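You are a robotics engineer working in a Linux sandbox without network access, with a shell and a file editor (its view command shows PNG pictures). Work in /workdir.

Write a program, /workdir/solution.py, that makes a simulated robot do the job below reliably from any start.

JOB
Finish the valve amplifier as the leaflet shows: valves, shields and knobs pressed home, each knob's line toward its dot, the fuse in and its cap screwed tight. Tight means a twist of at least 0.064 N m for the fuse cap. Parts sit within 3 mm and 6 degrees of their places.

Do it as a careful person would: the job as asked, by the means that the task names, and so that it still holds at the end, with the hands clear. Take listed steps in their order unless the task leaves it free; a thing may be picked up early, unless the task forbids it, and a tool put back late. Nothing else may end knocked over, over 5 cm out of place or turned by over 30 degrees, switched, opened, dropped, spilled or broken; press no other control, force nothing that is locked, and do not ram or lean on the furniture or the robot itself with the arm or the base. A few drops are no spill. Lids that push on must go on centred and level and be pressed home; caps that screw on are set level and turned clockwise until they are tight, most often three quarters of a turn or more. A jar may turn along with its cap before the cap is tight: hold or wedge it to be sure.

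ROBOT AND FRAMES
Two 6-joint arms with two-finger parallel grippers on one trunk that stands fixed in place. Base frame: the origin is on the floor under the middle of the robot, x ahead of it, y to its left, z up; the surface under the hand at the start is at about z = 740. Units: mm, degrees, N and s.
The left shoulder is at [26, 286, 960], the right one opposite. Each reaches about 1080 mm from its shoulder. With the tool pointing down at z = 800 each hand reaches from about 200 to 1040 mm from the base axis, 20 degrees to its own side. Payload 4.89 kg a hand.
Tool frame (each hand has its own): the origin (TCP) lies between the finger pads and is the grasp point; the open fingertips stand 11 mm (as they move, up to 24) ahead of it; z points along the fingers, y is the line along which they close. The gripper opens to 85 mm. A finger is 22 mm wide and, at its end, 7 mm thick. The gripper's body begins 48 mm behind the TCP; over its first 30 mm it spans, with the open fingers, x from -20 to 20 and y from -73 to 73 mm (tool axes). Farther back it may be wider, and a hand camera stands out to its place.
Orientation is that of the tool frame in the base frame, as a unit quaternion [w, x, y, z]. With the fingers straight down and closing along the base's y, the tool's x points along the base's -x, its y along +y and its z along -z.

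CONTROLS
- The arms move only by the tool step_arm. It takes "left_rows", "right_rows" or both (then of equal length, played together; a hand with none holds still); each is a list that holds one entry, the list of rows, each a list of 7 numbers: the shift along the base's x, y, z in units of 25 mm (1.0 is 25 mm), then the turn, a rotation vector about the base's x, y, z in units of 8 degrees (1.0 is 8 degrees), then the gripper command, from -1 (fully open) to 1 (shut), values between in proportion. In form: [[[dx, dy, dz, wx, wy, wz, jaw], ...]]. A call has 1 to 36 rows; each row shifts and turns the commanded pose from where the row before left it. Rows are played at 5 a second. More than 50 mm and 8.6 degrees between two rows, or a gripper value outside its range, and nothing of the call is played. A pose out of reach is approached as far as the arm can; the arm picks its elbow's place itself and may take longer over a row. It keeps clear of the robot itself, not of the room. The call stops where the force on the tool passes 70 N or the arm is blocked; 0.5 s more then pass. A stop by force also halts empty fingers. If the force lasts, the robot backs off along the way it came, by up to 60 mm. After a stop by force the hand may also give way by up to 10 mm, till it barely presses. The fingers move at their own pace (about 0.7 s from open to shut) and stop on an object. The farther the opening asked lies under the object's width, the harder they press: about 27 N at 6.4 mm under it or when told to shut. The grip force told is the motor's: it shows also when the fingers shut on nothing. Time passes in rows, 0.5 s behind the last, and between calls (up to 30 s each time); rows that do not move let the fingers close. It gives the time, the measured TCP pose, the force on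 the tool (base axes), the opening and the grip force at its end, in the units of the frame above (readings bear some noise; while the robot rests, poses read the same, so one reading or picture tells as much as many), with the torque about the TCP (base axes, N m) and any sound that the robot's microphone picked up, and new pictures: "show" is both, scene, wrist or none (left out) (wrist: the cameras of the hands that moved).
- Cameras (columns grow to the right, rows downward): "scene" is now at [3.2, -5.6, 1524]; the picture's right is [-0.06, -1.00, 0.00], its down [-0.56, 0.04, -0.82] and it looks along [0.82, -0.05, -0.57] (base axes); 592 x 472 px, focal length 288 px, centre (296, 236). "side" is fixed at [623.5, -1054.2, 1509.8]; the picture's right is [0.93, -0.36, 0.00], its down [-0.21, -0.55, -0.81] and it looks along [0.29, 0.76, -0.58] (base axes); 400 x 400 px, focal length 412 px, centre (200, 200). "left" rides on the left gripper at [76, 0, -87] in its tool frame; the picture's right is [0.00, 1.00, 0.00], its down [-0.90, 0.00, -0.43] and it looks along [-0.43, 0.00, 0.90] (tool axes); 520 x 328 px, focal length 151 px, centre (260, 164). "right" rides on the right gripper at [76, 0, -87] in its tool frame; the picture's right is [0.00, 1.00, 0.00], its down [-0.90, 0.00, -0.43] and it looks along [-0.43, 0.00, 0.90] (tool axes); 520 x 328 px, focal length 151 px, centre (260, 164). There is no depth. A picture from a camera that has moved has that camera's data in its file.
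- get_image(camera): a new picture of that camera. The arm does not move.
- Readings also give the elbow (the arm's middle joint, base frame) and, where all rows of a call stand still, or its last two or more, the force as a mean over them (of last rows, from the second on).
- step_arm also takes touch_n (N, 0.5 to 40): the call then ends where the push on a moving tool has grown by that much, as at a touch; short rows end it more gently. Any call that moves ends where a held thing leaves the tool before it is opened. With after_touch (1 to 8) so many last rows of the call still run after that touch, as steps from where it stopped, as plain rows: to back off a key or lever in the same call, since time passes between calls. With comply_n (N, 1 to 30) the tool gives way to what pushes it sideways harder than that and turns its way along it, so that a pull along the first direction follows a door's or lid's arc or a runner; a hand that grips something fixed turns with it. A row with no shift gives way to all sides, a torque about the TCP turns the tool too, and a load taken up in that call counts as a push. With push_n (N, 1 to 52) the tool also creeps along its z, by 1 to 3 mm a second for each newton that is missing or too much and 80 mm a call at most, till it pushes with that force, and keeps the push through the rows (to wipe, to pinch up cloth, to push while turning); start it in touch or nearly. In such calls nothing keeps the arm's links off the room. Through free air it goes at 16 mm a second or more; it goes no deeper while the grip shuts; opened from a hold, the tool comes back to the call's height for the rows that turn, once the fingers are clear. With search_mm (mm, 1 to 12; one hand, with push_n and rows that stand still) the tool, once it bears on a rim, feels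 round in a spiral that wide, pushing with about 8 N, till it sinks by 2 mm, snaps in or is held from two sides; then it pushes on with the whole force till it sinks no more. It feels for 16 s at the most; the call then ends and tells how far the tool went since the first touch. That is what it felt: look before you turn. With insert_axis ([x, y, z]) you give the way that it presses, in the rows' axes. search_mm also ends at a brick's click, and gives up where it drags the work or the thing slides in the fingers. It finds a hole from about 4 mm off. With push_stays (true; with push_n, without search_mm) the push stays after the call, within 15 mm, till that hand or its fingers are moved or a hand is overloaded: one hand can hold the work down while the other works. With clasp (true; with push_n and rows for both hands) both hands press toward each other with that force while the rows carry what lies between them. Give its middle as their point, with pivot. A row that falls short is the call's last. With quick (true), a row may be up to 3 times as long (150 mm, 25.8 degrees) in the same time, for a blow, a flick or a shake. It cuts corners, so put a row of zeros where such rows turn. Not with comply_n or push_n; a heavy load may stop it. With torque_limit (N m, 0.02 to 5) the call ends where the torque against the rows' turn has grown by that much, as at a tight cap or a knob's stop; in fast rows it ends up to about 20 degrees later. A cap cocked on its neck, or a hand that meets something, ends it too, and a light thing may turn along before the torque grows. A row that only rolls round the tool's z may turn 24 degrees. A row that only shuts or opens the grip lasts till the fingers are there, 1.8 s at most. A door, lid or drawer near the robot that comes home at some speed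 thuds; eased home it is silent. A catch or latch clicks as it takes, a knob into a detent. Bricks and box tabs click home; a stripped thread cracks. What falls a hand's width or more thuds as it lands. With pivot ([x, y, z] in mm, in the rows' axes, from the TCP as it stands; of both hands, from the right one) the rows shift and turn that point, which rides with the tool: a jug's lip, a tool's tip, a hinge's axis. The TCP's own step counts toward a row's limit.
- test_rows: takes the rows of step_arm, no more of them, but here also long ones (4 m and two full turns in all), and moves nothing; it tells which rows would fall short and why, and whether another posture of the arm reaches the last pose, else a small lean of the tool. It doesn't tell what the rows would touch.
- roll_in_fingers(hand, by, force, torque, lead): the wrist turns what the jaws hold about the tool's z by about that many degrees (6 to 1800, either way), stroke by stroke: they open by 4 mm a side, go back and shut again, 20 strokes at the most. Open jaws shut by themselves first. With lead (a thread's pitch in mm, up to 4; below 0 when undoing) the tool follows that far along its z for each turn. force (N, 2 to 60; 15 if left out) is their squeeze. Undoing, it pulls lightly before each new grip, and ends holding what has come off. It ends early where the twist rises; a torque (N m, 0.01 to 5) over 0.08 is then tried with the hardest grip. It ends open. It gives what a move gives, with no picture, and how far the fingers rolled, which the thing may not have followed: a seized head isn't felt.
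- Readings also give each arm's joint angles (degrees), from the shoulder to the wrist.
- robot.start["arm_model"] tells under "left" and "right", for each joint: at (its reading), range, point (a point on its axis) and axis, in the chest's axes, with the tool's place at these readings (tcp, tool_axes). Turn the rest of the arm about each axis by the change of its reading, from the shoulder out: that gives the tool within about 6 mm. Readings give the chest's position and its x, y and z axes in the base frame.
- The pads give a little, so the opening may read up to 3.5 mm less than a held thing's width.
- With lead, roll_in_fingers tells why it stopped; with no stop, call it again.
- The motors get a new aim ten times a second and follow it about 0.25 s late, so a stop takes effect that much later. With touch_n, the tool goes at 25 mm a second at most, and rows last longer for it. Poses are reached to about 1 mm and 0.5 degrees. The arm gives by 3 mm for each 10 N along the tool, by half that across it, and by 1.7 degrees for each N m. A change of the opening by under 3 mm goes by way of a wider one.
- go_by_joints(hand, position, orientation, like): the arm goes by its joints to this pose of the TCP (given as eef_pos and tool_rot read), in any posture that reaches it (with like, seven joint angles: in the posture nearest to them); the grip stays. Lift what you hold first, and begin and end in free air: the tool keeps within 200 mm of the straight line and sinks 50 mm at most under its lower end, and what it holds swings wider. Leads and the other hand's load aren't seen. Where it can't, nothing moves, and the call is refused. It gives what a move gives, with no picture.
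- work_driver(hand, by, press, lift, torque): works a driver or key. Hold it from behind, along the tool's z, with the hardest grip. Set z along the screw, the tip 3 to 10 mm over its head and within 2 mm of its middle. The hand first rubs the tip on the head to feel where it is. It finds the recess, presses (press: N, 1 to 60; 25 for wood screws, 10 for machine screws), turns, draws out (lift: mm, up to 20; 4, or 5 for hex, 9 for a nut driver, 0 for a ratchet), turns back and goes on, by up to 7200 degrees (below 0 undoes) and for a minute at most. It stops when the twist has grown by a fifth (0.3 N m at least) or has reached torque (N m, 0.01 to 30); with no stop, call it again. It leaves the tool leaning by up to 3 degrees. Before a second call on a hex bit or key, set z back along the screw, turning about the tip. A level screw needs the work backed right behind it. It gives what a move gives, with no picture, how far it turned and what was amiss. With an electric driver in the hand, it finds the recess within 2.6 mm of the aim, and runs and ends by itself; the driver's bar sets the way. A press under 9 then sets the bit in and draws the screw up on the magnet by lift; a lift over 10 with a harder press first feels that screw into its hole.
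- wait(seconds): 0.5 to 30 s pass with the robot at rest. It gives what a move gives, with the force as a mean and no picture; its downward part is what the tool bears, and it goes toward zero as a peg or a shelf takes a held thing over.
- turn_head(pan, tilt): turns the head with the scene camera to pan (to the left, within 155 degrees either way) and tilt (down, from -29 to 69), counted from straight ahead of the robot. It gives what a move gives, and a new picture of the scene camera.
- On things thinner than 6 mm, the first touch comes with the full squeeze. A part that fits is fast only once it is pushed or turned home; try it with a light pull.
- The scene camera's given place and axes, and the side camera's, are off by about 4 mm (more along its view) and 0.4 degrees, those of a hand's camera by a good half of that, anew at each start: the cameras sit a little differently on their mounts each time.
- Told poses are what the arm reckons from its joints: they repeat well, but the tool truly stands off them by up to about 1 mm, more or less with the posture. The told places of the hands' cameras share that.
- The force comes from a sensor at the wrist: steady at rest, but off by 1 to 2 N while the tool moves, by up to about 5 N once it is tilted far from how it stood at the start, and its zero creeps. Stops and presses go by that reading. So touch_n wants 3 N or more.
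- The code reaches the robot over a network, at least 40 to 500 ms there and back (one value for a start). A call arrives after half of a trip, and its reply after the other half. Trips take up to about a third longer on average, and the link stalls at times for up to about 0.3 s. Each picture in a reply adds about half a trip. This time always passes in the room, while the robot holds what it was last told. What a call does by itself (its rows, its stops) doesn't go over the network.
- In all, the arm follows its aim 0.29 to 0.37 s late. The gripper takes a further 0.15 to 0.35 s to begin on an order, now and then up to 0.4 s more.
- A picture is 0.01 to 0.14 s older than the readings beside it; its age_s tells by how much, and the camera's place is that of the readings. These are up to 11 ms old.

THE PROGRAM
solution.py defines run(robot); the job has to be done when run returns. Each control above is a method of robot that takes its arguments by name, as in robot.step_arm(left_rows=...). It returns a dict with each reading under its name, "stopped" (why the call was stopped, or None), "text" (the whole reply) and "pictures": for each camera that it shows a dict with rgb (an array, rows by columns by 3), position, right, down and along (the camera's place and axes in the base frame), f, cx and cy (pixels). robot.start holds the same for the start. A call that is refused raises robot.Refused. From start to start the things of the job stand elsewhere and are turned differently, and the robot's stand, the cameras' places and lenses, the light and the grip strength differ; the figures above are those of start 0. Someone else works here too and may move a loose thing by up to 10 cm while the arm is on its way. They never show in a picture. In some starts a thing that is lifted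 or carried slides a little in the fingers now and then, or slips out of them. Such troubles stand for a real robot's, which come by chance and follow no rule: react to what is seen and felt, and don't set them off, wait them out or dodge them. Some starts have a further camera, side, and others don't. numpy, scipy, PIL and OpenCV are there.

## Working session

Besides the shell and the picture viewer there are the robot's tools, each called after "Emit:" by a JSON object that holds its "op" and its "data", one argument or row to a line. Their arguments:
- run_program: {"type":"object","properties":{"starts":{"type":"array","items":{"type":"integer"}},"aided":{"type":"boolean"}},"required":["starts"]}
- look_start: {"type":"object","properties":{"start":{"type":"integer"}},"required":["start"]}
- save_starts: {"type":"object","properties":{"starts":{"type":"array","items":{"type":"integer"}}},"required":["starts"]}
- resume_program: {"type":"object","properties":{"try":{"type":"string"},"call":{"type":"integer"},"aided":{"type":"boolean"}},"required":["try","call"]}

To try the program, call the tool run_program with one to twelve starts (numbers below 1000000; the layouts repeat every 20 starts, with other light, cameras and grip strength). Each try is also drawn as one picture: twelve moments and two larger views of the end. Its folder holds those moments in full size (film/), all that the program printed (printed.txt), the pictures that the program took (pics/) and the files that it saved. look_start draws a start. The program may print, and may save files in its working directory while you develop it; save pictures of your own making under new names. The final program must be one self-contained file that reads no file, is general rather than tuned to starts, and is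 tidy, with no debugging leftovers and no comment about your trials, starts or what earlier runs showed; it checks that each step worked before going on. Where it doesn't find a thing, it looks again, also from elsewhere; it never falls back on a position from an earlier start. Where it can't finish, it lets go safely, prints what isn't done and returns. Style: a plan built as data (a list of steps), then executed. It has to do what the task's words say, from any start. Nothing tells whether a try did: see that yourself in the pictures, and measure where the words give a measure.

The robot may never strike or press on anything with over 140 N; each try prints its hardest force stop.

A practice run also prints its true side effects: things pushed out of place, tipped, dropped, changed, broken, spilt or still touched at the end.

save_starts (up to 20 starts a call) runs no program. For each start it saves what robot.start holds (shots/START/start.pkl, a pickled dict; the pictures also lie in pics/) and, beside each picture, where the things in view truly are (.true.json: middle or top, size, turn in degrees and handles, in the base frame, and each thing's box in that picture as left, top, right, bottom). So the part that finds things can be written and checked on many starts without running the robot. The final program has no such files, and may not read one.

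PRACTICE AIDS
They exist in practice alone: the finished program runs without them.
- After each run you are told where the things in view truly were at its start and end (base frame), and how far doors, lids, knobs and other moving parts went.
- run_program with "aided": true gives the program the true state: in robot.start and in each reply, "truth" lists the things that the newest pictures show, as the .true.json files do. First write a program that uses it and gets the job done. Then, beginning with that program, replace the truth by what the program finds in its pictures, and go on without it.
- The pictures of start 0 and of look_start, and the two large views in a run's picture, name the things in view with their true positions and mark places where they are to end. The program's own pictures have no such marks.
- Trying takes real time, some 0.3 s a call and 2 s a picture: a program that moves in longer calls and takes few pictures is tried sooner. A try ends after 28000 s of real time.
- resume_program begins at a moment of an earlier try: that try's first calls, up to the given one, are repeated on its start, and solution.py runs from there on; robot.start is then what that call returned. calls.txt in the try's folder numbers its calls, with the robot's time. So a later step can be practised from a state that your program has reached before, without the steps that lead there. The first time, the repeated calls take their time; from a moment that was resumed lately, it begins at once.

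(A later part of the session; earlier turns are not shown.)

```bash
cd /workdir; cat src/10_geometry.py src/20_kit.py src/30_arm.py
```

```text
"""Finishes the valve amplifier: valves, shields, fuse, fuse cap and knobs, in the leaflet's order.

The hand cameras are calibrated on the chassis' printed plate. A small network marks the two ends of
every part in their pictures, and several views give each part's pose. A planner with a model of
the arms and the table picks collision-free grips; parts that lie, or that the fitting hand can't
reach, are first set down on a free spot. Units are mm, degrees, N and s.
"""
import base64
import io
import itertools
import lzma
from dataclasses import dataclass, field, replace
from functools import lru_cache
from typing import Callable, NamedTuple

import cv2
import numpy as np
from scipy.optimize import least_squares
from scipy.spatial.transform import Rotation
from scipy.special import expit

# ---------------------------------------------------------------------------------- geometry

X, Y, Z = np.eye(3)
DOWN = np.diag([-1.0, 1.0, -1.0])
SKY_Z = 1060.0        # nothing on the bench stands this high
norm = np.linalg.norm


class Trouble(Exception):
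    """A step didn't work; the message tells how."""


def unit(v):
    return v / (norm(v, axis=-1, keepdims=True) + 1e-12)


def wrap(degrees):
    return (degrees + 180) % 360 - 180


def turn(vector):
    """The rotation matrix of a rotation vector in degrees."""
    return cv2.Rodrigues(np.radians(np.asarray(vector, float)))[0]


def turn_vector(matrix):
    return Rotation.from_matrix(matrix).as_rotvec(degrees=True)


def angle_between(a, b):
    return np.degrees(np.arctan2(norm(np.cross(a, b)), a @ b))


def swing(a, b):
    """The shortest rotation that takes direction a to direction b."""
    axis = np.cross(a, b)
    return turn((unit(axis) if norm(axis) > 1e-9 else X) * angle_between(a, b))


def heading(v):
    return np.degrees(np.arctan2(v[1], v[0]))


class Pose(NamedTuple):
    p: np.ndarray
    R: np.ndarray

    def __matmul__(self, other):
        return Pose(self.at(other.p), self.R @ other.R)

    def at(self, points):
        return np.asarray(points, float) @ self.R.T + self.p

    def local(self, points):
        return (points - self.p) @ self.R

    def inverse(self):
        return Pose(-self.p @ self.R, self.R.T)

    def shifted(self, by):
        return Pose(self.p + by, self.R)

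    @property
    def axis(self):
        return self.R[:, 2]

    @property
    def yaw(self):
        return heading(self.R[:, 0])


def level(p, yaw=0.0):
    return Pose(np.array(p, float), turn(Z * yaw))


def lying(foot, top):
    """The pose at foot whose z points to top and whose y is level."""
    axis = top - foot
    return Pose(foot, turn(Z * heading(axis)) @ turn(Y * angle_between(axis, Z)))


def box(frame, low, high, rounding=0.0):
    """A solid as a row of numbers: its axes, middle and half sizes, and a radius added round its z."""
    low, high = np.array(low, float), np.array(high, float)
    return np.r_[frame.R.T.ravel(), frame.at((low + high) / 2) @ frame.R, (high - low) / 2, rounding]


def rod(frame, length, radius):
    return box(frame, (0, 0, 0), (0, 0, length), radius)


def gaps(points, solids):
    """The signed distance of each point to each solid."""
    def corner(a, b):
        return np.sqrt(np.maximum(a, 0) ** 2 + np.maximum(b, 0) ** 2) + np.minimum(np.maximum(a, b), 0)

    points, solids = np.asarray(points, np.float32), np.asarray(solids, np.float32).reshape(-1, 16).T
    x, y, z = (abs(points @ solids[3 * k:3 * k + 3] - solids[9 + k]) - solids[12 + k] for k in range(3))
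    return corner(corner(x, y) - solids[15], z)


def balls(a, b, radius):
    """A row of overlapping balls (x, y, z, radius) from a to b."""
    count = int(norm(np.subtract(b, a)) / max(radius * 0.8, 6)) + 2
    return np.c_[np.linspace(a, b, count), np.full(count, radius)]


def carried(pose, shape):
    return np.c_[pose.at(shape[:, :3]), shape[:, 3]]


def clearance(shape, solids):
    """How far a set of balls keeps from the solids."""
    shape = shape[shape[:, 2] - shape[:, 3] < SKY_Z]
    return float((gaps(shape[:, :3], solids) - shape[:, 3:]).min(initial=99.0))


# ----------------------------------------------------------------------------------- the kit


class Kind(NamedTuple):
    """A sort of part: a body of revolution whose axis runs from its foot to its top."""
    name: str
    count: int
    length: float
    radius: float
    width: float          # where the fingers hold it
    tips: tuple           # heights over the foot for the fingertips in a grip from the top
    waists: tuple         # ... and in a grip from the side
    entry: float          # height of the foot over the plate where it first meets its seat
    home: float           # ... and where it is pressed home
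    push: float
    snaps: bool = True
    sunk: float = 0.0     # how deep it stands in the rack

    @property
    def rests(self):
        """The two places along its axis on which it lies, and its radius there."""
        return np.array([0.12, 0.88]) * self.length, np.array([self.radius, self.width / 2])

    @property
    def shape(self):
        """Balls that cover it."""
        r = min(self.radius, self.length / 2)
        rims = np.vstack([ring(0, 0, z, self.radius, 8)[:, :3] for z in (0, self.length)])
        return np.vstack([balls(Z * r, Z * (self.length - r), r), np.c_[rims, np.zeros(len(rims))]])


POWER = Kind("power valve", 2, 100, 16, 30, (62, 72), (40, 56), 11.5, 0, 26)
RECTIFIER = Kind("rectifier valve", 1, 80, 16, 30, (44, 54), (34, 44), 11.5, 0, 26)
SMALL = Kind("small valve", 3, 58.5, 10.5, 21, (28, 35), (22, 28), 18, 0.5, 22, sunk=7)
SHIELD = Kind("valve shield", 3, 63.5, 14.5, 28.5, (30, 42), (22, 32), 58, 3.3, 18)
KNOB = Kind("control knob", 4, 19, 13, 21, (5.5, 8), (3.5,), 14, 2, 18)
CAP = Kind("fuse cap", 1, 25, 11.5, 23, (8, 12), (5,), 31.5, 15, 8, snaps=False)
FUSE = Kind("fuse", 1, 32, 3.2, 6.4, (25,), (7,), 23, -0.5, 8, snaps=False, sunk=13)
KINDS = (POWER, RECTIFIER, SMALL, SHIELD, KNOB, CAP, FUSE)


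class Seat(NamedTuple):
    """A place on the chassis' plate: x to the right and y to the back of its middle."""
    name: str
    kind: Kind
    x: float
    y: float

    def shares(self, other):
        return other is not None and (self.x, self.y) == (other.x, other.y)


OCTAL_SEATS = (Seat("left power valve", POWER, -62, 58), Seat("right power valve", POWER, 0, 58),
               Seat("rectifier", RECTIFIER, 62, 58))
SMALL_SEATS = tuple(Seat(f"valve V{i + 1}", SMALL, -115 + 60 * i, -8) for i in range(3))
SHIELD_SEATS = tuple(Seat(f"shield V{i + 1}", SHIELD, -115 + 60 * i, -8) for i in range(3))
FUSE_SEAT = Seat("fuse", FUSE, 85, -8)
CAP_SEAT = Seat("fuse cap", CAP, 85, -8)
KNOB_SEATS = tuple(Seat(f"{name} knob", KNOB, -120 + 65 * i, -64)
                   for i, name in enumerate(("gain", "bass", "treble", "level")))
SEATS = (*OCTAL_SEATS, *SMALL_SEATS, *SHIELD_SEATS, FUSE_SEAT, CAP_SEAT, *KNOB_SEATS)

TABLE_Z = 740.0
MAT_HEIGHT, RACK_HEIGHT, PLATE_HEIGHT = 9.0, 17.0, 45.0
CAP_PITCH, CAP_TORQUE, CAP_TIGHT_FOOT = 1.5, 0.11, 11.0


def line(a, b, step=8):
    """Points and tangents along a straight edge."""
    a, b = np.array(a, float), np.array(b, float)
    points = np.linspace(a, b, int(norm(b - a) / step) + 2)
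    return np.c_[points, np.tile(unit(b - a), (len(points), 1))]


def ring(x, y, z, radius, count=12):
    """Points and tangents round a level circle."""
    a = np.arange(count) * 2 * np.pi / count
    return np.c_[x + radius * np.cos(a), y + radius * np.sin(a), 0 * a + z, -np.sin(a), np.cos(a), 0 * a]


def outline(*corners, step=12):
    return np.vstack([line(a, b, step) for a, b in zip(corners, corners[1:] + corners[:1])])


def rectangle(x, y):
    return outline((-x, -y, 0), (x, -y, 0), (x, y, 0), (-x, y, 0))


# The dark front panel's border and its four dots; the lighter side is on the left of each edge.
PLATE_EDGES = np.vstack(
    [line((-155, -41, 0), (155, -41, 0)), line((150, -90.7, 0), (-150, -90.7, 0)),
     line((-160.9, -82, 0), (-160.9, -46, 0), 5), line((160.9, -46, 0), (160.9, -82, 0), 5)]
    + [ring(seat.x, -46, 0, 2.5, 8) for seat in KNOB_SEATS])
RACK_EDGES = rectangle(55, 115)
MAT_EDGES = rectangle(400, 165)
LEAFLET_SLOPE = 27.0
LEAFLET_EDGES = outline((-210, 0, 1), (210, 0, 1), (210, 134, 264), (-210, 134, 264))

# How the chassis and the rack look from above: (left, front, right, back) patches, each with its
# lightness and blueness, painted in this order.
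PLATE_LOOK = (((-185, -115, 185, 115), (0.4, 0.5)), ((-165, -95, 165, 95), (0.85, -0.2)),
              ((-161, -91, 161, -41), (0.15, 0)), ((-162, 28, -102, 95), (0.1, 0)),
              ((102, 28, 162, 95), (0.1, 0)),
              *(((seat.x - 16, 42, seat.x + 16, 74), (0.2, 0)) for seat in OCTAL_SEATS))
RACK_LOOK = (((-75, -135, 75, 135), (0.4, 0.5)), ((-55, -115, 55, 115), (0.65, -0.6)))


@dataclass(eq=False)
class Part:
    kind: Kind
    pose: Pose            # origin at the foot, z toward the top; a knob's line points along y
    seat: Seat = None
    failures: int = 0
    finished: bool = False
    trust: float = 1.0    # how well the pictures showed it, from 0 to 1

    @property
    def ends(self):
        return self.pose.at([0 * Z, Z * self.kind.length])

    @property
    def middle(self):
        return self.ends.mean(0)

    @property
    def tilt(self):
        return angle_between(self.pose.axis, Z)

    @property
    def upright(self):
        return self.tilt < 0.5

    @property
    def summit(self):
        """The height of its highest point."""
        return self.ends[:, 2].max() + self.kind.radius * np.sin(np.radians(self.tilt))

    @property
    def solid(self):
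        return rod(self.pose, self.kind.length, self.kind.radius)


@dataclass
class Bench:
    """Where things are. Each frame has its origin in the middle of the thing's top face; the
    leaflet's is in the middle of its foot."""
    chassis: Pose
    mat: Pose
    leaflet: Pose
    rack: Pose
    parts: list = field(default_factory=list)

    def slabs(self):
        """Table, mat, rack and chassis, each as its frame and half its length and width."""
        return ((self.mat.shifted(-Z * MAT_HEIGHT), 2000, 2000), (self.mat, 400, 165), (self.rack, 55, 115),
                (self.chassis, 165, 95))

    def floors(self):
        """The surfaces that parts rest on; fingers may come close to these."""
        return np.array([box(frame, (-x, -y, -300), (x, y, 0)) for frame, x, y in self.slabs()])

    def floor_z(self, point):
        return max(frame.p[2] for frame, *half in self.slabs() if (abs(frame.local(point)[:2]) <= half).all())

    def rest_z(self, kind, point):
        """The height of the foot of a part that stands at a point."""
        floor = self.floor_z(point)
        return floor - kind.sunk * (floor == self.rack.p[2])

    def obstacles(self, without=None, seat=None):
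        """All that the arm must keep well off, but for one part and one seat's own fittings."""
        sheet = self.leaflet @ Pose(np.zeros(3), turn(-X * LEAFLET_SLOPE))
        solids = [box(frame, (-x, -y, -300), (x, y, -4)) for frame, x, y in self.slabs()[2:]]
        solids += [box(sheet, (-211, -4, 0), (211, 8, 300)),
                   box(self.leaflet, (-211, 0, 0), (211, 195, 4)),
                   box(self.leaflet, (-211, 60, 0), (211, 195, 120)),
                   box(self.chassis, (-162, 27, 0), (-101, 89, 57)),
                   box(self.chassis, (101, 27, 0), (162, 89, 57))]
        fittings = ((OCTAL_SEATS, 11.5, 18), (SMALL_SEATS, 18, 14), ((FUSE_SEAT,), 23, 9), (KNOB_SEATS, 14, 5))
        solids += [rod(self.chassis @ level((s.x, s.y, 0)), height, radius)
                   for seats, height, radius in fittings for s in seats if not s.shares(seat)]
        return np.array(solids + [part.solid for part in self.parts
                                  if part is not without and not (part.seat and part.seat.shares(seat))])

    def seat_pose(self, seat):
        return self.chassis @ level((seat.x, seat.y, seat.kind.home))

    def place_chassis(self, pose):
        """Notes where the chassis is, with all that has been fitted to it."""
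        for part in self.parts:
            if part.seat:
                part.pose = pose @ self.chassis.inverse() @ part.pose
        self.chassis = pose

    def loose(self, kind=None):
        return [part for part in self.parts if part.seat is None and kind in (None, part.kind)]

    def fitted(self, seat):
        return next((part for part in self.parts if part.seat == seat), None)


# ---------------------------------------------------------------------------------- the arms

FULL_OPENING = 85.0
TOUCH_N = 4.0


def fingertip(opening):
    """How far the fingertips stand ahead of the TCP."""
    return np.sqrt(57.15 ** 2 - (opening / 2 - 5) ** 2) - 32


@lru_cache(None)
def hand_shape(opening):
    """Balls that cover the gripper, its camera and its flange, in the tool frame."""
    half, tip = opening / 2, fingertip(opening)
    shape = [balls((0, -12, -67), (0, 12, -67), 20), balls((0, -26, -90), (0, 26, -90), 19),
             balls((0, 0, -132), (0, 0, -250), 44), balls((-42, -6, -97), (-42, 6, -97), 19),
             balls((81, -12, -99), (81, 12, -99), 20), balls((40, 0, -120), (70, 0, -106), 12)]
    for side in (-1, 1):
        shape += [[(x, side * (half + out), tip - back, 0)] for x in (-11, -4, 4, 11)
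                  for out, back in ((0, 0), (7.5, 0), (12, 7), (13, 17), (13, 27), (0, 12), (0, 24))]
        for x in (-9, 9):
            shape.append(balls((x, side * (half + 7), tip - 45), (x, side * 13, -77), 10))
            shape.append(balls((x / 2, side * (half + 22), tip - 49), (x / 2, side * (56 + opening / 11), -78), 10))
    return np.vstack(shape)


def between(a, b, mm=45.0, degrees=8.3, twist=None):
    """Poses from a (left out) to b in even steps. The tool swings the short way and rolls by twist."""
    lean = turn_vector(swing(a.axis, b.axis))
    if twist is None:
        twist = roll_between(a, b)
    count = int(max(norm(b.p - a.p) / mm, np.hypot(norm(lean), twist) * 1.02 / degrees)) + 1
    return [Pose(a.p + t * (b.p - a.p), turn(lean * t) @ a.R @ turn(Z * twist * t))
            for t in np.arange(1, count + 1) / count]


def roll_between(a, b):
    return heading((swing(a.axis, b.axis) @ a.R).T @ b.R[:, 0])


class Load(NamedTuple):
    """A held part and the tool's pose in its frame."""
    part: Part
    grip: Pose

    @property
    def shape(self):
        return carried(self.grip.inverse(), self.part.kind.shape)


class Arm:
    """One arm: its commanded pose, its kinematics and its camera's mounting error."""

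    def __init__(self, robot, name):
        self.robot, self.name, self.side = robot, name, 1 if name == "left" else -1
        self.reply = robot.start
        self.pose = self.measured()
        self.opening = FULL_OPENING
        self.mount = np.zeros(6)
        self.load = None
        model = robot.start["arm_model"][name]
        points, axis = np.array(model["point"]), np.array(model["axis"][1])
        flat = points - np.outer(points @ axis, axis)
        self.base = points[0] + robot.start["chest position"]
        self.upper, self.fore, self.knuckle = norm(np.diff(flat[[1, 3, 4, 6]], axis=0), axis=1)
        self.offset = (points[6] - points[0]) @ axis
        self.hand = norm(points[6] - model["tcp"]) + 100
        self.knuckle = np.sqrt(self.knuckle ** 2 - 100 ** 2)

    def reading(self, what):
        return self.reply[f"{self.name}_{what}"]

    def measured(self):
        w, x, y, z = self.reading("tool_rot")
        return Pose(np.array(self.reading("eef_pos")), Rotation.from_quat([x, y, z, w]).as_matrix())

    def posture(self, pose):
        """The last joint's angle, the reach left to spare and the links' points; None if out of reach."""
        wrist = pose.p - self.hand * pose.axis
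        span = np.hypot(*(wrist - self.base)[:2])
        if span < 300:
            return None
        bearing = np.radians(heading(wrist - self.base)) - np.arcsin(self.offset / span)
        across = np.array([-np.sin(bearing), np.cos(bearing), 0])
        out = unit(np.cross(pose.axis, across))
        roll = heading(-out @ pose.R)
        corner = wrist - self.knuckle * out
        end = corner - self.offset * across
        reach = norm(end - self.base)
        spare = self.upper + self.fore - 8 - reach
        if spare < 0 or abs(roll) > 171 or abs(pose.axis @ across) > 0.9:
            return None
        along = (end - self.base) / reach
        ahead = (reach ** 2 + self.upper ** 2 - self.fore ** 2) / (2 * reach)
        elbow = self.base + ahead * along + np.sqrt(self.upper ** 2 - ahead ** 2) * np.cross(along, across)
        return roll, spare, (wrist, corner, end, elbow)

    def shape(self, pose, opening):
        """Balls that cover the whole arm at a pose; None if it is out of reach."""
        posture = self.posture(pose)
        if posture is None:
            return None
        wrist, corner, end, elbow = posture[2]
        return np.vstack([carried(pose, hand_shape(round(opening))), balls(wrist, corner + 0.2 * (corner - wrist), 52),
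                          balls(corner, end + 0.15 * (end - corner), 52), balls(end, elbow, 50)])

    def rows(self, poses):
        jaw = float(np.clip(1 - 2 * self.opening / FULL_OPENING, -1, 1))
        return [[*((b.p - a.p) / 25).tolist(), *(turn_vector(b.R @ a.R.T) / 8).tolist(), jaw]
                for a, b in zip([self.pose] + poses, poses)]

    def play(self, poses, show="none", **options):
        """Moves through the poses, one a row. Returns why the call was stopped, or None."""
        for first in range(0, len(poses), 36):
            some, last = poses[first:first + 36], first + 36 >= len(poses)
            self.reply = self.robot.step_arm(**{f"{self.name}_rows": [self.rows(some)]},
                                             show=show if last else "none", **options)
            self.pose = self.measured() if "now the measured" in self.reply["text"] else some[-1]
            if self.reply["stopped"]:
                self.pose = self.measured()
                return self.reply["stopped"]
        return None

    def view(self):
        return View(self.reply["pictures"][self.name], self)

    def move(self, poses, look=False):
        """A move through free air, with a picture at its end if asked."""
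        stopped = self.play(poses + poses[-1:], show="wrist" if look else "none")
        self.check_load()
        if stopped or norm(self.measured().p - self.pose.p) > 5:
            self.pose = self.measured()
            raise Trouble(f"the {self.name} arm didn't get through ({stopped or 'it fell short'})")
        return self.view() if look else None

    def rise_to(self, z, look=False):
        return self.move(between(self.pose, self.pose.shifted(Z * max(z - self.pose.p[2], 0)), 22), look)

    def lower_to(self, goal, slow=6.0):
        """Goes down to a pose, the last mm slowly, and stops at a touch. Returns the height left."""
        near = goal.shifted(Z * np.clip(self.pose.p[2] - goal.p[2], 0, slow))
        poses = between(self.pose, near, 4) + between(near, goal, 1.5) + [goal]
        if self.play(poses, touch_n=TOUCH_N) is None:
            return 0.0
        return self.pose.p[2] - goal.p[2]

    def set_opening(self, opening):
        """Sets the fingers and waits till they rest. Returns the opening that they reached."""
        self.opening = opening
        for _ in range(4):
            before = self.reading("opening")
            self.play([self.pose] * 2)
            if abs(self.reading("opening") - opening) < 1.5 or (
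                    abs(self.reading("opening") - before) < 0.3 and self.reading("finger_force") > 5):
                break
        return self.reading("opening")

    def holds(self, kind):
        return kind.width - 3.6 < self.reading("opening") < 2 * kind.radius + 2

    def check_load(self):
        if self.load and self.reading("opening") < self.load.part.kind.width / 2:
            raise Trouble(f"the {self.load.part.kind.name} slipped out of the fingers")

    def heard(self, sound):
        return any(line.startswith("heard") and sound in line for line in self.reply["text"].splitlines())
```

```bash
cd /workdir; cat src/40_view.py src/45_network.py src/48_parts.py src/50_travel.py
```

```text
# ------------------------------------------------------------------ pictures and rigid things

SLANT = 1.3           # the flattest line of sight that is used, as a tangent from the vertical


def open_to(eye, points, solids):
    """Whether no solid stands between an eye and each point."""
    steps = eye + np.linspace(0.15, 0.97, 40)[:, None, None] * (points - eye)
    return gaps(steps, solids).min((0, 2), initial=1) > 0


class View:
    """One picture of a hand camera."""

    def __init__(self, picture, arm):
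        self.arm, self.rgb = arm, picture["rgb"].astype(np.float32)
        u, _, vt = np.linalg.svd(np.array([picture["right"], picture["down"], picture["along"]]).T)
        self.told = Pose(np.array(picture["position"], float), u @ vt)
        self.focal, self.centre = picture["f"], np.array([picture["cx"], picture["cy"]]) - 0.5
        self.smooth = cv2.GaussianBlur(self.rgb, (0, 0), 0.6)
        hand = hand_shape(round(arm.reading("opening")))
        self.hand = carried(arm.measured(), hand[hand[:, 0] < 35])
        self.marks = None

    @property
    def camera(self):
        return self.told @ Pose(self.arm.mount[:3], turn(self.arm.mount[3:]))

    def project(self, points):
        local = self.camera.local(points)
        return local[..., :2] / np.maximum(local[..., 2:], 1) * self.focal + self.centre

    def shows(self, pixels, past_tips=0):
        """Whether pixels lie in the picture, at most so many rows past the fingertips."""
        u, v = pixels[..., 0] - self.centre[0], pixels[..., 1]
        return (abs(u) < self.centre[0] - 4) & (v > 4) & (v < 174 + past_tips + 0.5 * np.maximum(abs(u) - 70, 0))

    def sees(self, point, solids):
        """Whether the detector has a clear look at a point."""
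        eye = self.camera.p
        sight = point - eye
        if norm(sight[:2]) > -0.95 * SLANT * sight[2] or not self.shows(self.project(point), 50):
            return False
        steps = eye + np.linspace(0.1, 0.97, 60)[:, None, None] * sight
        return bool(open_to(eye, point[None], solids)[0]
                    and (norm(steps - self.hand[:, :3], axis=2) - self.hand[:, 3]).min() > 3)

    def sample(self, pixels, image=None):
        return cv2.remap(self.rgb if image is None else image, pixels.astype(np.float32), None,
                         cv2.INTER_CUBIC, borderValue=(128, 128, 128))

    def find_edges(self, edges, reach, signed=False):
        """Looks across each model edge for the picture's edge: its pixels, normals and which were found."""
        pixels = self.project(edges[:, :3])
        normals = unit(self.project(edges[:, :3] + 0.1 * edges[:, 3:]) - pixels) @ [[0, 1], [-1, 0]]
        offsets = np.arange(-reach - 0.5, reach + 0.51, 0.25)
        profile = self.sample(pixels[:, None] + normals[:, None] * offsets[:, None], self.smooth)
        step, offsets = profile[:, :-4] - profile[:, 4:], offsets[2:-2]
        slope = np.maximum(step.sum(2) / 3 ** 0.5, 0) if signed else norm(step, axis=2)
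        best = (slope * np.exp(-0.5 * (offsets / reach) ** 2)).argmax(1)
        peak = slope[np.arange(len(best)), best]
        weight = np.maximum(slope - 0.7 * peak[:, None], 0) * (abs(offsets - offsets[best, None]) < 1.3)
        shift = weight @ offsets / (weight.sum(1) + 1e-9)
        found = (peak > 10) & (abs(offsets[best]) < reach - 0.2) & self.shows(pixels)
        return pixels + normals * shift[:, None], normals, found


def ground_grid(low, high, step, z):
    xs, ys = (np.arange(a, b, step) for a, b in zip(low, high))
    return np.dstack([*np.meshgrid(xs, ys), np.full((len(ys), len(xs)), z)])


def match_look(views, look, z, yaws, low=(250, -800), high=(1150, 800), step=4.0):
    """Finds a flat pattern at height z in the views' mosaic. Returns its pose and the match's score."""
    grid = ground_grid(low, high, step, z)
    total, weights = np.zeros((*grid.shape[:2], 2)), np.full(grid.shape[:2], 1e-12)
    for view in views:
        pixels = view.project(grid)
        rgb = view.sample(pixels, view.smooth)
        light = np.maximum(rgb.mean(2), 0)
        weight = view.shows(pixels) * unit(view.camera.p - grid)[..., 2] ** 6
        total += weight[..., None] * np.dstack([light / 255, (rgb[..., 2] - rgb[..., 0]) / (light + 30)])
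        weights += weight
    mosaic = (total / weights[..., None]).astype(np.float32)
    half = np.ceil(np.hypot(*look[0][0][:2]) / step) * step
    cells = ground_grid((-half, -half), (half + 1, half + 1), step, 0)
    best = (None, -1.0)
    for yaw in yaws:
        x, y, _ = np.moveaxis(cells @ turn(Z * yaw), 2, 0)
        pattern = np.full((*x.shape, 2), np.nan, np.float32)
        for (left, front, right, back), colour in look:
            pattern[(x >= left) & (x <= right) & (y >= front) & (y <= back)] = colour
        mask = (~np.isnan(pattern)).astype(np.float32)
        score = np.nan_to_num(cv2.matchTemplate(mosaic, np.nan_to_num(pattern), cv2.TM_CCOEFF_NORMED, mask=mask),
                              posinf=0, neginf=0)
        score[score > 1] = 0
        row, column = np.unravel_index(score.argmax(), score.shape)
        if score[row, column] > best[1]:
            best = (level(grid[row, column] + (half, half, 0), yaw), score[row, column])
    return best


def fit_edges(views, edges, pose, reaches=(4, 2.5, 1.5), mount_of=None, solids=()):
    """Refines a level pose, and an arm's camera mount if given, so that the model's edges meet the
    pictures'. Returns the pose and the share of the edges in view that fit."""
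    spreads = np.array([30, 30, 3 if mount_of else 0.01, 10] + [2.5, 2.5, 3.5, 0.25, 0.25, 0.25] * bool(mount_of))
    state, share = np.r_[np.zeros(4), mount_of.mount if mount_of else []], 0.0
    unhidden = [open_to(view.camera.p, pose.at(edges[:, :3]), solids) for view in views]

    def placed(state):
        if mount_of:
            mount_of.mount = state[4:]
        return level(pose.p + state[:3], pose.yaw + state[3])

    for reach in reaches:
        now = placed(state)
        found = [view.find_edges(np.c_[now.at(edges[:, :3]), edges[:, 3:] @ now.R.T], reach, edges is PLATE_EDGES)
                 for view in views]

        def misses(state):
            points = placed(state).at(edges[:, :3])
            return np.concatenate([((view.project(points) - pixels) * normals).sum(1)[seen & free]
                                   for view, (pixels, normals, seen), free in zip(views, found, unhidden)]
                                  + [0.3 * state / spreads])

        result = least_squares(misses, state, loss="cauchy", f_scale=reach / 5, x_scale=spreads, max_nfev=15)
        state = result.x
        in_view = sum(view.shows(view.project(now.at(edges[free, :3]))).sum() for view, free in zip(views, unhidden))
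        share = ((abs(result.fun[:-len(state)]) < 0.6).sum() + 5) / (in_view + 12)
    return placed(state), share


# ------------------------------------------------------------------------- the part detector

PIXEL = 1.15          # mm per pixel of the detector's picture
LAYERS = {"a1": (9, 14, 24), "a2": (9, 24, 24), "b1": (9, 24, 32), "b2": (9, 32, 32), "c1": (9, 32, 40),
          "c2": (9, 40, 40), "c3": (9, 40, 40), "u1": (1, 40, 128), "d": (9, 32, 32), "u2": (1, 32, 96),
          "e": (9, 24, 24), "out": (1, 24, 14)}


@lru_cache(None)
def weights():
    """Each layer's kernel and bias, unpacked from WEIGHTS."""
    data, layers = io.BytesIO(lzma.decompress(base64.b85decode("".join(WEIGHTS.split())))), {}
    for name, shape in LAYERS.items():
        scale, bias = np.frombuffer(data.read(4 * shape[2]), np.float16).astype(np.float32).reshape(2, -1)
        layers[name] = np.frombuffer(data.read(int(np.prod(shape))), np.int8).reshape(shape) * scale, bias
    return layers


def layer(name, x, spacing=1):
    """A linear 1 x 1 convolution, or a rectified 3 x 3 one with its taps that far apart."""
    kernel, bias = weights()[name]
    if len(kernel) == 1:
        return x @ kernel[0] + bias
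    rows, columns = x.shape[:2]
    x = np.pad(x, ((spacing, spacing), (spacing, spacing), (0, 0)))
    total = np.tile(bias, (rows, columns, 1))
    for tap, (i, j) in zip(kernel, itertools.product((0, spacing, 2 * spacing), repeat=2)):
        total += x[i:i + rows, j:j + columns] @ tap
    return np.maximum(total, 0)


def end_maps(rgb, slopes):
    """How likely a part's end is at each place of a picture seen from above, at half its resolution:
    rows by columns by kind by (foot, top). slopes gives the line of sight at each place."""
    def blocks(x):
        return x.reshape(len(x) // 2, 2, -1, 2, x.shape[2]).swapaxes(1, 2)

    def spread(x):
        return x.reshape(*x.shape[:2], 2, 2, -1).swapaxes(1, 2).reshape(2 * len(x), 2 * x.shape[1], -1)

    x = blocks((np.clip(rgb / 255, 0, 1) - 0.45) * 3)
    a = layer("a2", layer("a1", np.dstack([x.reshape(*x.shape[:2], -1), slopes]).astype(np.float32)))
    b = layer("b2", layer("b1", blocks(a).max((2, 3))))
    c = layer("c1", blocks(b).max((2, 3)))
    c = c + layer("c2", c, 2)
    c = c + layer("c3", c, 4)
    b = layer("d", b + spread(layer("u1", c)))
    a = layer("e", a + spread(layer("u2", b)))
    return expit(layer("out", a)).reshape(*a.shape[:2], len(KINDS), 2)


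class Marks(NamedTuple):
    """Lines of sight to ends of parts, with the view each is from and how well it suits each kind."""
    view: np.ndarray
    end: np.ndarray
    origin: np.ndarray
    ray: np.ndarray
    scores: np.ndarray

    def where(self, chosen):
        return Marks(*(column[chosen] for column in self))

    def offsets(self, ends):
        """The vector from each line to its own end of a part, given as (foot, top)."""
        v = ends[..., self.end, :] - self.origin
        return v - (v * self.ray).sum(-1, keepdims=True) * self.ray

    def support(self, kind, ends, spread=2.5):
        """How much each mark speaks for a part with these ends."""
        return self.scores[:, KINDS.index(kind)] * np.exp(-0.5 * (self.offsets(ends) ** 2).sum(-1) / spread ** 2)


def detect(view, z):
    """The marks in a view, which is first redrawn as seen from above on the plane at height z."""
    eye = view.camera.p
    reach = SLANT * (eye[2] - z)
    cells = ground_grid(eye[:2] - reach, eye[:2] + reach, 8, z)
    cells = cells[view.shows(view.project(cells), 60)]
    low = cells[:, :2].min(0) - 12
    size = np.ceil((cells[:, :2].max(0) + 12 - low) / (8 * PIXEL)) * 8 * PIXEL
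    grid = ground_grid(low, low + size - PIXEL / 2, PIXEL, z)
    sights = grid[::2, ::2] + (PIXEL / 2, PIXEL / 2, 0) - eye
    maps = end_maps(view.sample(view.project(grid)), sights[..., :2] / (eye[2] - z))
    found = []
    for end in (0, 1):
        total = maps[..., end].sum(2)
        peaks = (total > 0.12) & (total == cv2.dilate(total, np.ones((5, 5))))
        for i, j in np.argwhere(peaks[2:-2, 2:-2]):
            near = np.s_[i:i + 5, j:j + 5]
            weight = np.maximum(total[near] - 0.3 * total[i + 2, j + 2], 0)
            found.append((end, *unit(np.tensordot(weight, sights[near])), *maps[i + 2, j + 2, :, end]))
    found = np.reshape(found, (-1, 4 + len(KINDS)))
    end, scores = found[:, 0].astype(int), found[:, 4:]
    scores[end == 1, :2] = scores[end == 1, :2].sum(1, keepdims=True)      # both octal valves have the same top
    return Marks(np.full(len(end), id(view)), end, np.tile(eye, (len(end), 1)), found[:, 1:4], scores)


# ------------------------------------------------------------------- parts from several views


def crossings(marks):
    """The points where lines of sight from different views meet."""
    i, j = np.nonzero(marks.view[:, None] < marks.view)
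    normal = np.cross(marks.ray[i], marks.ray[j])
    sine, apart = norm(normal, axis=1), marks.origin[j] - marks.origin[i]
    along = (np.cross(apart, marks.ray[j]) * normal).sum(1) / (sine ** 2 + 1e-9)
    points = marks.origin[i] + along[:, None] * marks.ray[i]
    points = points[(sine > 0.15) & (abs((apart * unit(normal)).sum(1)) < 4) & (abs(points[:, 2] - TABLE_Z - 80) < 95)]
    return points[np.unique(points // 3, axis=0, return_index=True)[1]]


def guesses(bench, kind, marks):
    """Pairs (foot, top) where parts of a kind might be: known, standing, lying or leaning."""
    def at_height(marks, z):
        return marks.origin + marks.ray * ((z - marks.origin[:, 2]) / marks.ray[:, 2])[:, None]

    def pairs(feet, tops):
        fitting = abs(norm(feet[:, None] - tops, axis=2) - kind.length) < 3 + 0.08 * kind.length
        return [(feet[i], tops[j]) for i, j in np.argwhere(fitting)]

    marks = marks.where(marks.scores[:, KINDS.index(kind)] > 0.12)
    feet, tops = marks.where(marks.end == 0), marks.where(marks.end == 1)
    found = [part.ends for part in bench.loose(kind)] + pairs(crossings(feet), crossings(tops))
    for floor in (frame.p[2] for frame, _, _ in bench.slabs()):
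        for foot in {floor, floor - kind.sunk * (floor == bench.rack.p[2])}:
            found += [(top - Z * kind.length, top) for top in at_height(tops, foot + kind.length)
                      if bench.floor_z(top) == floor]
        found += [ends for ends in pairs(at_height(feet, floor + kind.radius), at_height(tops, floor + kind.width / 2))
                  if floor in map(bench.floor_z, ends)]
    return np.reshape(found, (-1, 2, 3))


def rest_gaps(bench, kind, ends):
    """How high a part's two resting places are over their floors."""
    along, radii = kind.rests
    axis = unit(ends[1] - ends[0])
    points = ends.mean(0) + np.outer(along - kind.length / 2, axis)
    return points[:, 2] - radii * norm(axis[:2]) - [bench.floor_z(point) for point in points]


def plausibility(bench, kind, ends):
    """Parts mostly stand or lie on a floor, seldom lean, and don't float."""
    slope = abs(unit(ends[1] - ends[0])[2])
    lowest = rest_gaps(bench, kind, ends).min() - slope * kind.rests[0][0]
    return 1.0 if slope > 0.999 else (0.9 if slope < 0.3 else 0.7) * (1 if -kind.sunk - 6 < lowest < 9 else 0.5)


def fit_part(bench, kind, ends, marks):
    """The part that best meets the marks near two ends. One that stands is put upright on its floor."""
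    def weighted(ends):
        support = marks.support(kind, ends, 3.5)
        near = marks.where(support > 0.02)
        return near, support[support > 0.02, None] * (200 / norm(near.origin - ends.mean(0), axis=1)[:, None]) ** 1.5

    def free(state, resting):
        now = state.reshape(2, 3)
        return np.r_[(near.offsets(now) * weight).ravel(), 2 * (norm(now[1] - now[0]) - kind.length),
                     0.05 * (now - ends).ravel(), 1.2 * rest_gaps(bench, kind, now)[resting] if any(resting) else []]

    def standing(xy):
        return np.r_[xy, floor] + [0 * Z, Z * kind.length]

    resting = [False, False]
    for _ in range(3):
        near, weight = weighted(ends)
        ends = least_squares(free, ends.ravel(), loss="soft_l1", f_scale=0.7, args=(resting,)).x.reshape(2, 3)
        axis = unit(ends[1] - ends[0])
        resting = (rest_gaps(bench, kind, ends) < 4) & (abs(axis[2]) < 0.4)
    floor = min(bench.rest_z(kind, ends[0]), bench.floor_z(ends[0]), key=lambda z: abs(ends[1, 2] - kind.length - z))
    if angle_between(axis, Z) < 5 + 220 / kind.length and abs(ends[1, 2] - kind.length - floor) < 5:
        xy = least_squares(lambda xy: (near.offsets(standing(xy)) * weight * (1 + near.end[:, None])).ravel(),
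                           ends[1, :2], loss="soft_l1", f_scale=0.7).x
        return Part(kind, level(standing(xy)[0]))
    return Part(kind, lying(*(ends.mean(0) + np.outer((-0.5, 0.5), axis * kind.length))))


def screens(bench, part):
    """The solids that may hide a part."""
    solids = bench.obstacles(part, part.seat)[1:]
    return solids[gaps(part.middle, solids) > 0]


def sightings(bench, part, views):
    """How many times an end of a part should show in the views."""
    solids, probes = screens(bench, part), part.pose.at([Z * min(12, part.kind.length / 2), Z * part.kind.length])
    return sum(view.sees(probe, solids) for view in views for probe in probes)


def all_marks(views):
    return Marks(*map(np.concatenate, zip(*(view.marks for view in views))))


def evidence(part, views):
    return all_marks(views).support(part.kind, part.ends).sum()


def find_parts(bench, views):
    """The loose parts that the views show, the best supported first."""
    marks, fitted = all_marks(views), [part for part in bench.parts if part.seat]
    unused = np.ones(len(marks.end))
    for part in fitted:
        unused[norm(marks.offsets(part.ends), axis=1) < 5] = 0
    options = [(kind, ends) for kind in KINDS for ends in guesses(bench, kind, marks)]
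    support = np.reshape([marks.support(kind, ends) * plausibility(bench, kind, ends) for kind, ends in options],
                         (len(options), len(unused)))
    parts = []
    while options and (totals := support @ unused).max() > 0.6:
        best = totals.argmax()
        part = fit_part(bench, *options[best], marks.where(unused > 0))
        support[[kind is part.kind and norm(ends - options[best][1]) < 5 for kind, ends in options]] = 0
        seen = marks.support(part.kind, part.ends) @ unused
        part.trust = min(seen / max(sightings(bench, part, views), 3), 1)
        if (part.trust > 0.2 and part.middle[2] > bench.floor_z(part.middle)
                and gaps(part.middle, [other.solid for other in parts + fitted]).min(initial=9) > 2):
            parts.append(part)
            unused[norm(marks.offsets(part.ends), axis=1) < 6] = 0
    return parts


def line_yaw(bench, knob, views):
    """The yaw of an upright knob, from the dark line on its top."""
    yaws, sideways, outward = np.arange(0, 360.0), np.arange(-1.6, 1.7, 0.2), np.linspace(-3, 3, 9)
    along = np.c_[-np.sin(np.radians(yaws)), np.cos(np.radians(yaws)), 0 * yaws][:, None, None]
    points = knob.ends[1] + along * (5.2 + outward[:, None]) + np.cross(along, Z) * sideways[:, None, None]
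    total, solids = np.zeros(len(yaws)), screens(bench, knob)
    for view in (view for view in views if view.sees(knob.ends[1], solids)):
        light = view.sample(view.project(points.reshape(len(yaws), -1, 3)), view.smooth).mean(2)
        dark = np.maximum(1 - light / np.percentile(light, 70), 0).reshape(points.shape[:3]).mean(2)
        total += (dark * np.exp(-0.5 * (sideways / 3.5) ** 2)).max(1) * (150 / norm(view.camera.p - knob.middle)) ** 2
    weight = np.maximum(total - 0.9 * total.max(), 0) * (abs(wrap(yaws - total.argmax())) < 30)
    return total.argmax() + weight @ wrap(yaws - total.argmax()) / (weight.sum() + 1e-9)


def update_parts(bench, views, target=None):
    """Brings the list of loose parts up to date: all of them, or those around one part."""
    def inside(part):
        return centre is None or norm((part.middle - centre)[:2]) < 150

    centre, known, confirmed = target and target.middle, bench.loose(), []
    for part in filter(inside, find_parts(bench, views)):
        if part.kind is KNOB and part.upright:
            part.pose = level(part.pose.p, line_yaw(bench, part, views))
        old = next((old for old in known if old.kind is part.kind and norm(old.middle - part.middle) < 20), None)
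        if old:
            known.remove(old)
            if target in (None, old) or evidence(old, views) < 0.5 * evidence(part, views):
                old.pose, old.trust = part.pose, part.trust
        confirmed.append(old or part)
    unseen = [part for part in known if part is not target
              and not (inside(part) and evidence(part, views) < 0.1 * (sightings(bench, part, views) - 2.5))
              and gaps(part.middle, [other.solid for other in confirmed]).min(initial=9) > 2]
    bench.parts = [part for part in bench.parts if part.seat] + confirmed + unseen


# ------------------------------------------------------------------------------ path planning

CAMERA = np.array([76.0, 0.0, -87.0])
CROSSING_Z = 868.0    # over the tallest part that may stand on the mat


def path_room(bench, arm, start, poses):
    """The least clearance of the arm and its load along a path; negative if it can't be followed."""
    poses = [pose for a, b in zip([start] + poses, poses) for pose in between(a, b, 20, 9)]
    postures = [arm.posture(pose) for pose in poses]
    if None in postures or max(abs(np.diff([0] + [p[0] - postures[0][0] for p in postures]))) > 60:
        return -99.0
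    opening = max(arm.opening, arm.load.part.kind.width) if arm.load else arm.opening
    shape = [arm.shape(pose, opening) for pose in poses]
    if arm.load:
        shape += [carried(pose, arm.load.shape) for pose in poses]
    return clearance(np.vstack(shape), np.vstack([bench.floors(), bench.obstacles(arm.load and arm.load.part)]))


def pulled_in(arm, pose):
    """The pose, moved toward the shoulder if it is out of reach."""
    inward = unit((arm.base - pose.p) * (1, 1, 0))
    return next((near for near in (pose.shifted(inward * by) for by in range(0, 250, 10)) if arm.posture(near)), pose)


def route(bench, arm, goal):
    """Poses, one a row, that take the arm up, across and down to the goal clear of everything."""
    start = arm.pose
    ends = min(path_room(bench, arm, pose, [pose]) for pose in (start, goal))
    twist = roll_between(start, goal)
    rolls = [arm.posture(pose) for pose in (start, goal)]
    if None not in rolls:
        twist += 360 * round((rolls[0][0] - rolls[1][0] - twist) / 360)
    shape = np.vstack([hand_shape(round(arm.opening))] + ([arm.load.shape] if arm.load else []))
    lowest = [max(pose.p[2], (CROSSING_Z - (shape[:, :3] @ pose.R[2] - shape[:, 3]).min())
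                  * (norm((goal.p - start.p)[:2]) > 50)) for pose in (start, goal)]
    bows = [0 * Z, -60 * bench.leaflet.R[:, 1], 70 * Z, 110 * unit((arm.base - goal.p) * (1, 1, 0)) + 40 * Z]
    best = (-99.0, None)
    for rise, bow in itertools.product((None, 0, 30, 65, 110, 170, 240), bows):
        up, over = (pulled_in(arm, pose.shifted(Z * ((z if rise is None else max(lowest) + rise) - pose.p[2])))
                    for pose, z in zip((start, goal), lowest))
        across = between(up, over, min(32, norm(over.p - up.p) / 9 + 1) if bow.any() else 45, twist=twist)
        across = [pulled_in(arm, pose.shifted(bow * np.sin(np.pi * (i + 1) / len(across))))
                  for i, pose in enumerate(across)]
        poses = ((between(start, up) + [up] if up.p[2] > start.p[2] + 1 else []) + across
                 + ([over] + between(over, goal, 35) if over.p[2] > goal.p[2] + 1 else []))
        poses[-1] = goal
        poses = [pose for a, b in zip([start] + poses, poses) for pose in between(a, b, 49, 8.55)]
        gap = path_room(bench, arm, start, poses)
        if gap >= min(18, ends - 1) and gap > -99:
            return poses
        best = max(best, (gap, poses), key=lambda option: option[0])
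    if best[0] < min(4, ends - 3) or best[1] is None:
        raise Trouble(f"no clear way for the {arm.name} arm")
    return best[1]


def camera_pose(place, yaw=0.0, lean=np.zeros(3)):
    """The tool pose that puts the hand's camera at a place."""
    R = turn(lean) @ turn(Z * yaw) @ DOWN
    return Pose(place - R @ CAMERA, R)


def in_sight(pose, points, solids):
    """Whether the hand's camera, at a tool pose, would have a clear look at the points."""
    x, y, z = (pose.local(points) - CAMERA).T
    eye = pose.at(CAMERA)
    return bool(((x < 0.3 * z) & (-x < 0.52 * z) & (abs(y) < z)).all()
                and (norm((points - eye)[:, :2], axis=1) < eye[2] - points[:, 2]).all() and open_to(eye, points, solids).all())


def viewpoint(bench, arm, place, part=None, yaws=range(-135, 136, 45), leans=(0 * Y, -18 * Y, -35 * Y)):
    """A free tool pose with the camera near a place and the part, if any, in sight; None if there is none."""
    def awkwardness(option):
        *shift, yaw, lean = option
        return norm(shift) + norm(lean) + 0.1 * abs(yaw) + 0.1 * abs(wrap(yaw - arm.pose.yaw - 180))

    steps = range(-120, 121, 30)
    if part:
        solids, ends = screens(bench, part), part.ends[int(part.upright):]
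    for *shift, yaw, lean in sorted(itertools.product(steps, steps, (0, 30, 70, 130), yaws, leans), key=awkwardness):
        pose = camera_pose(place + shift, yaw, lean)
        if arm.posture(pose) and (not part or in_sight(pose, ends, solids)) and path_room(bench, arm, pose, [pose]) > 16:
            return pose
    return None
```

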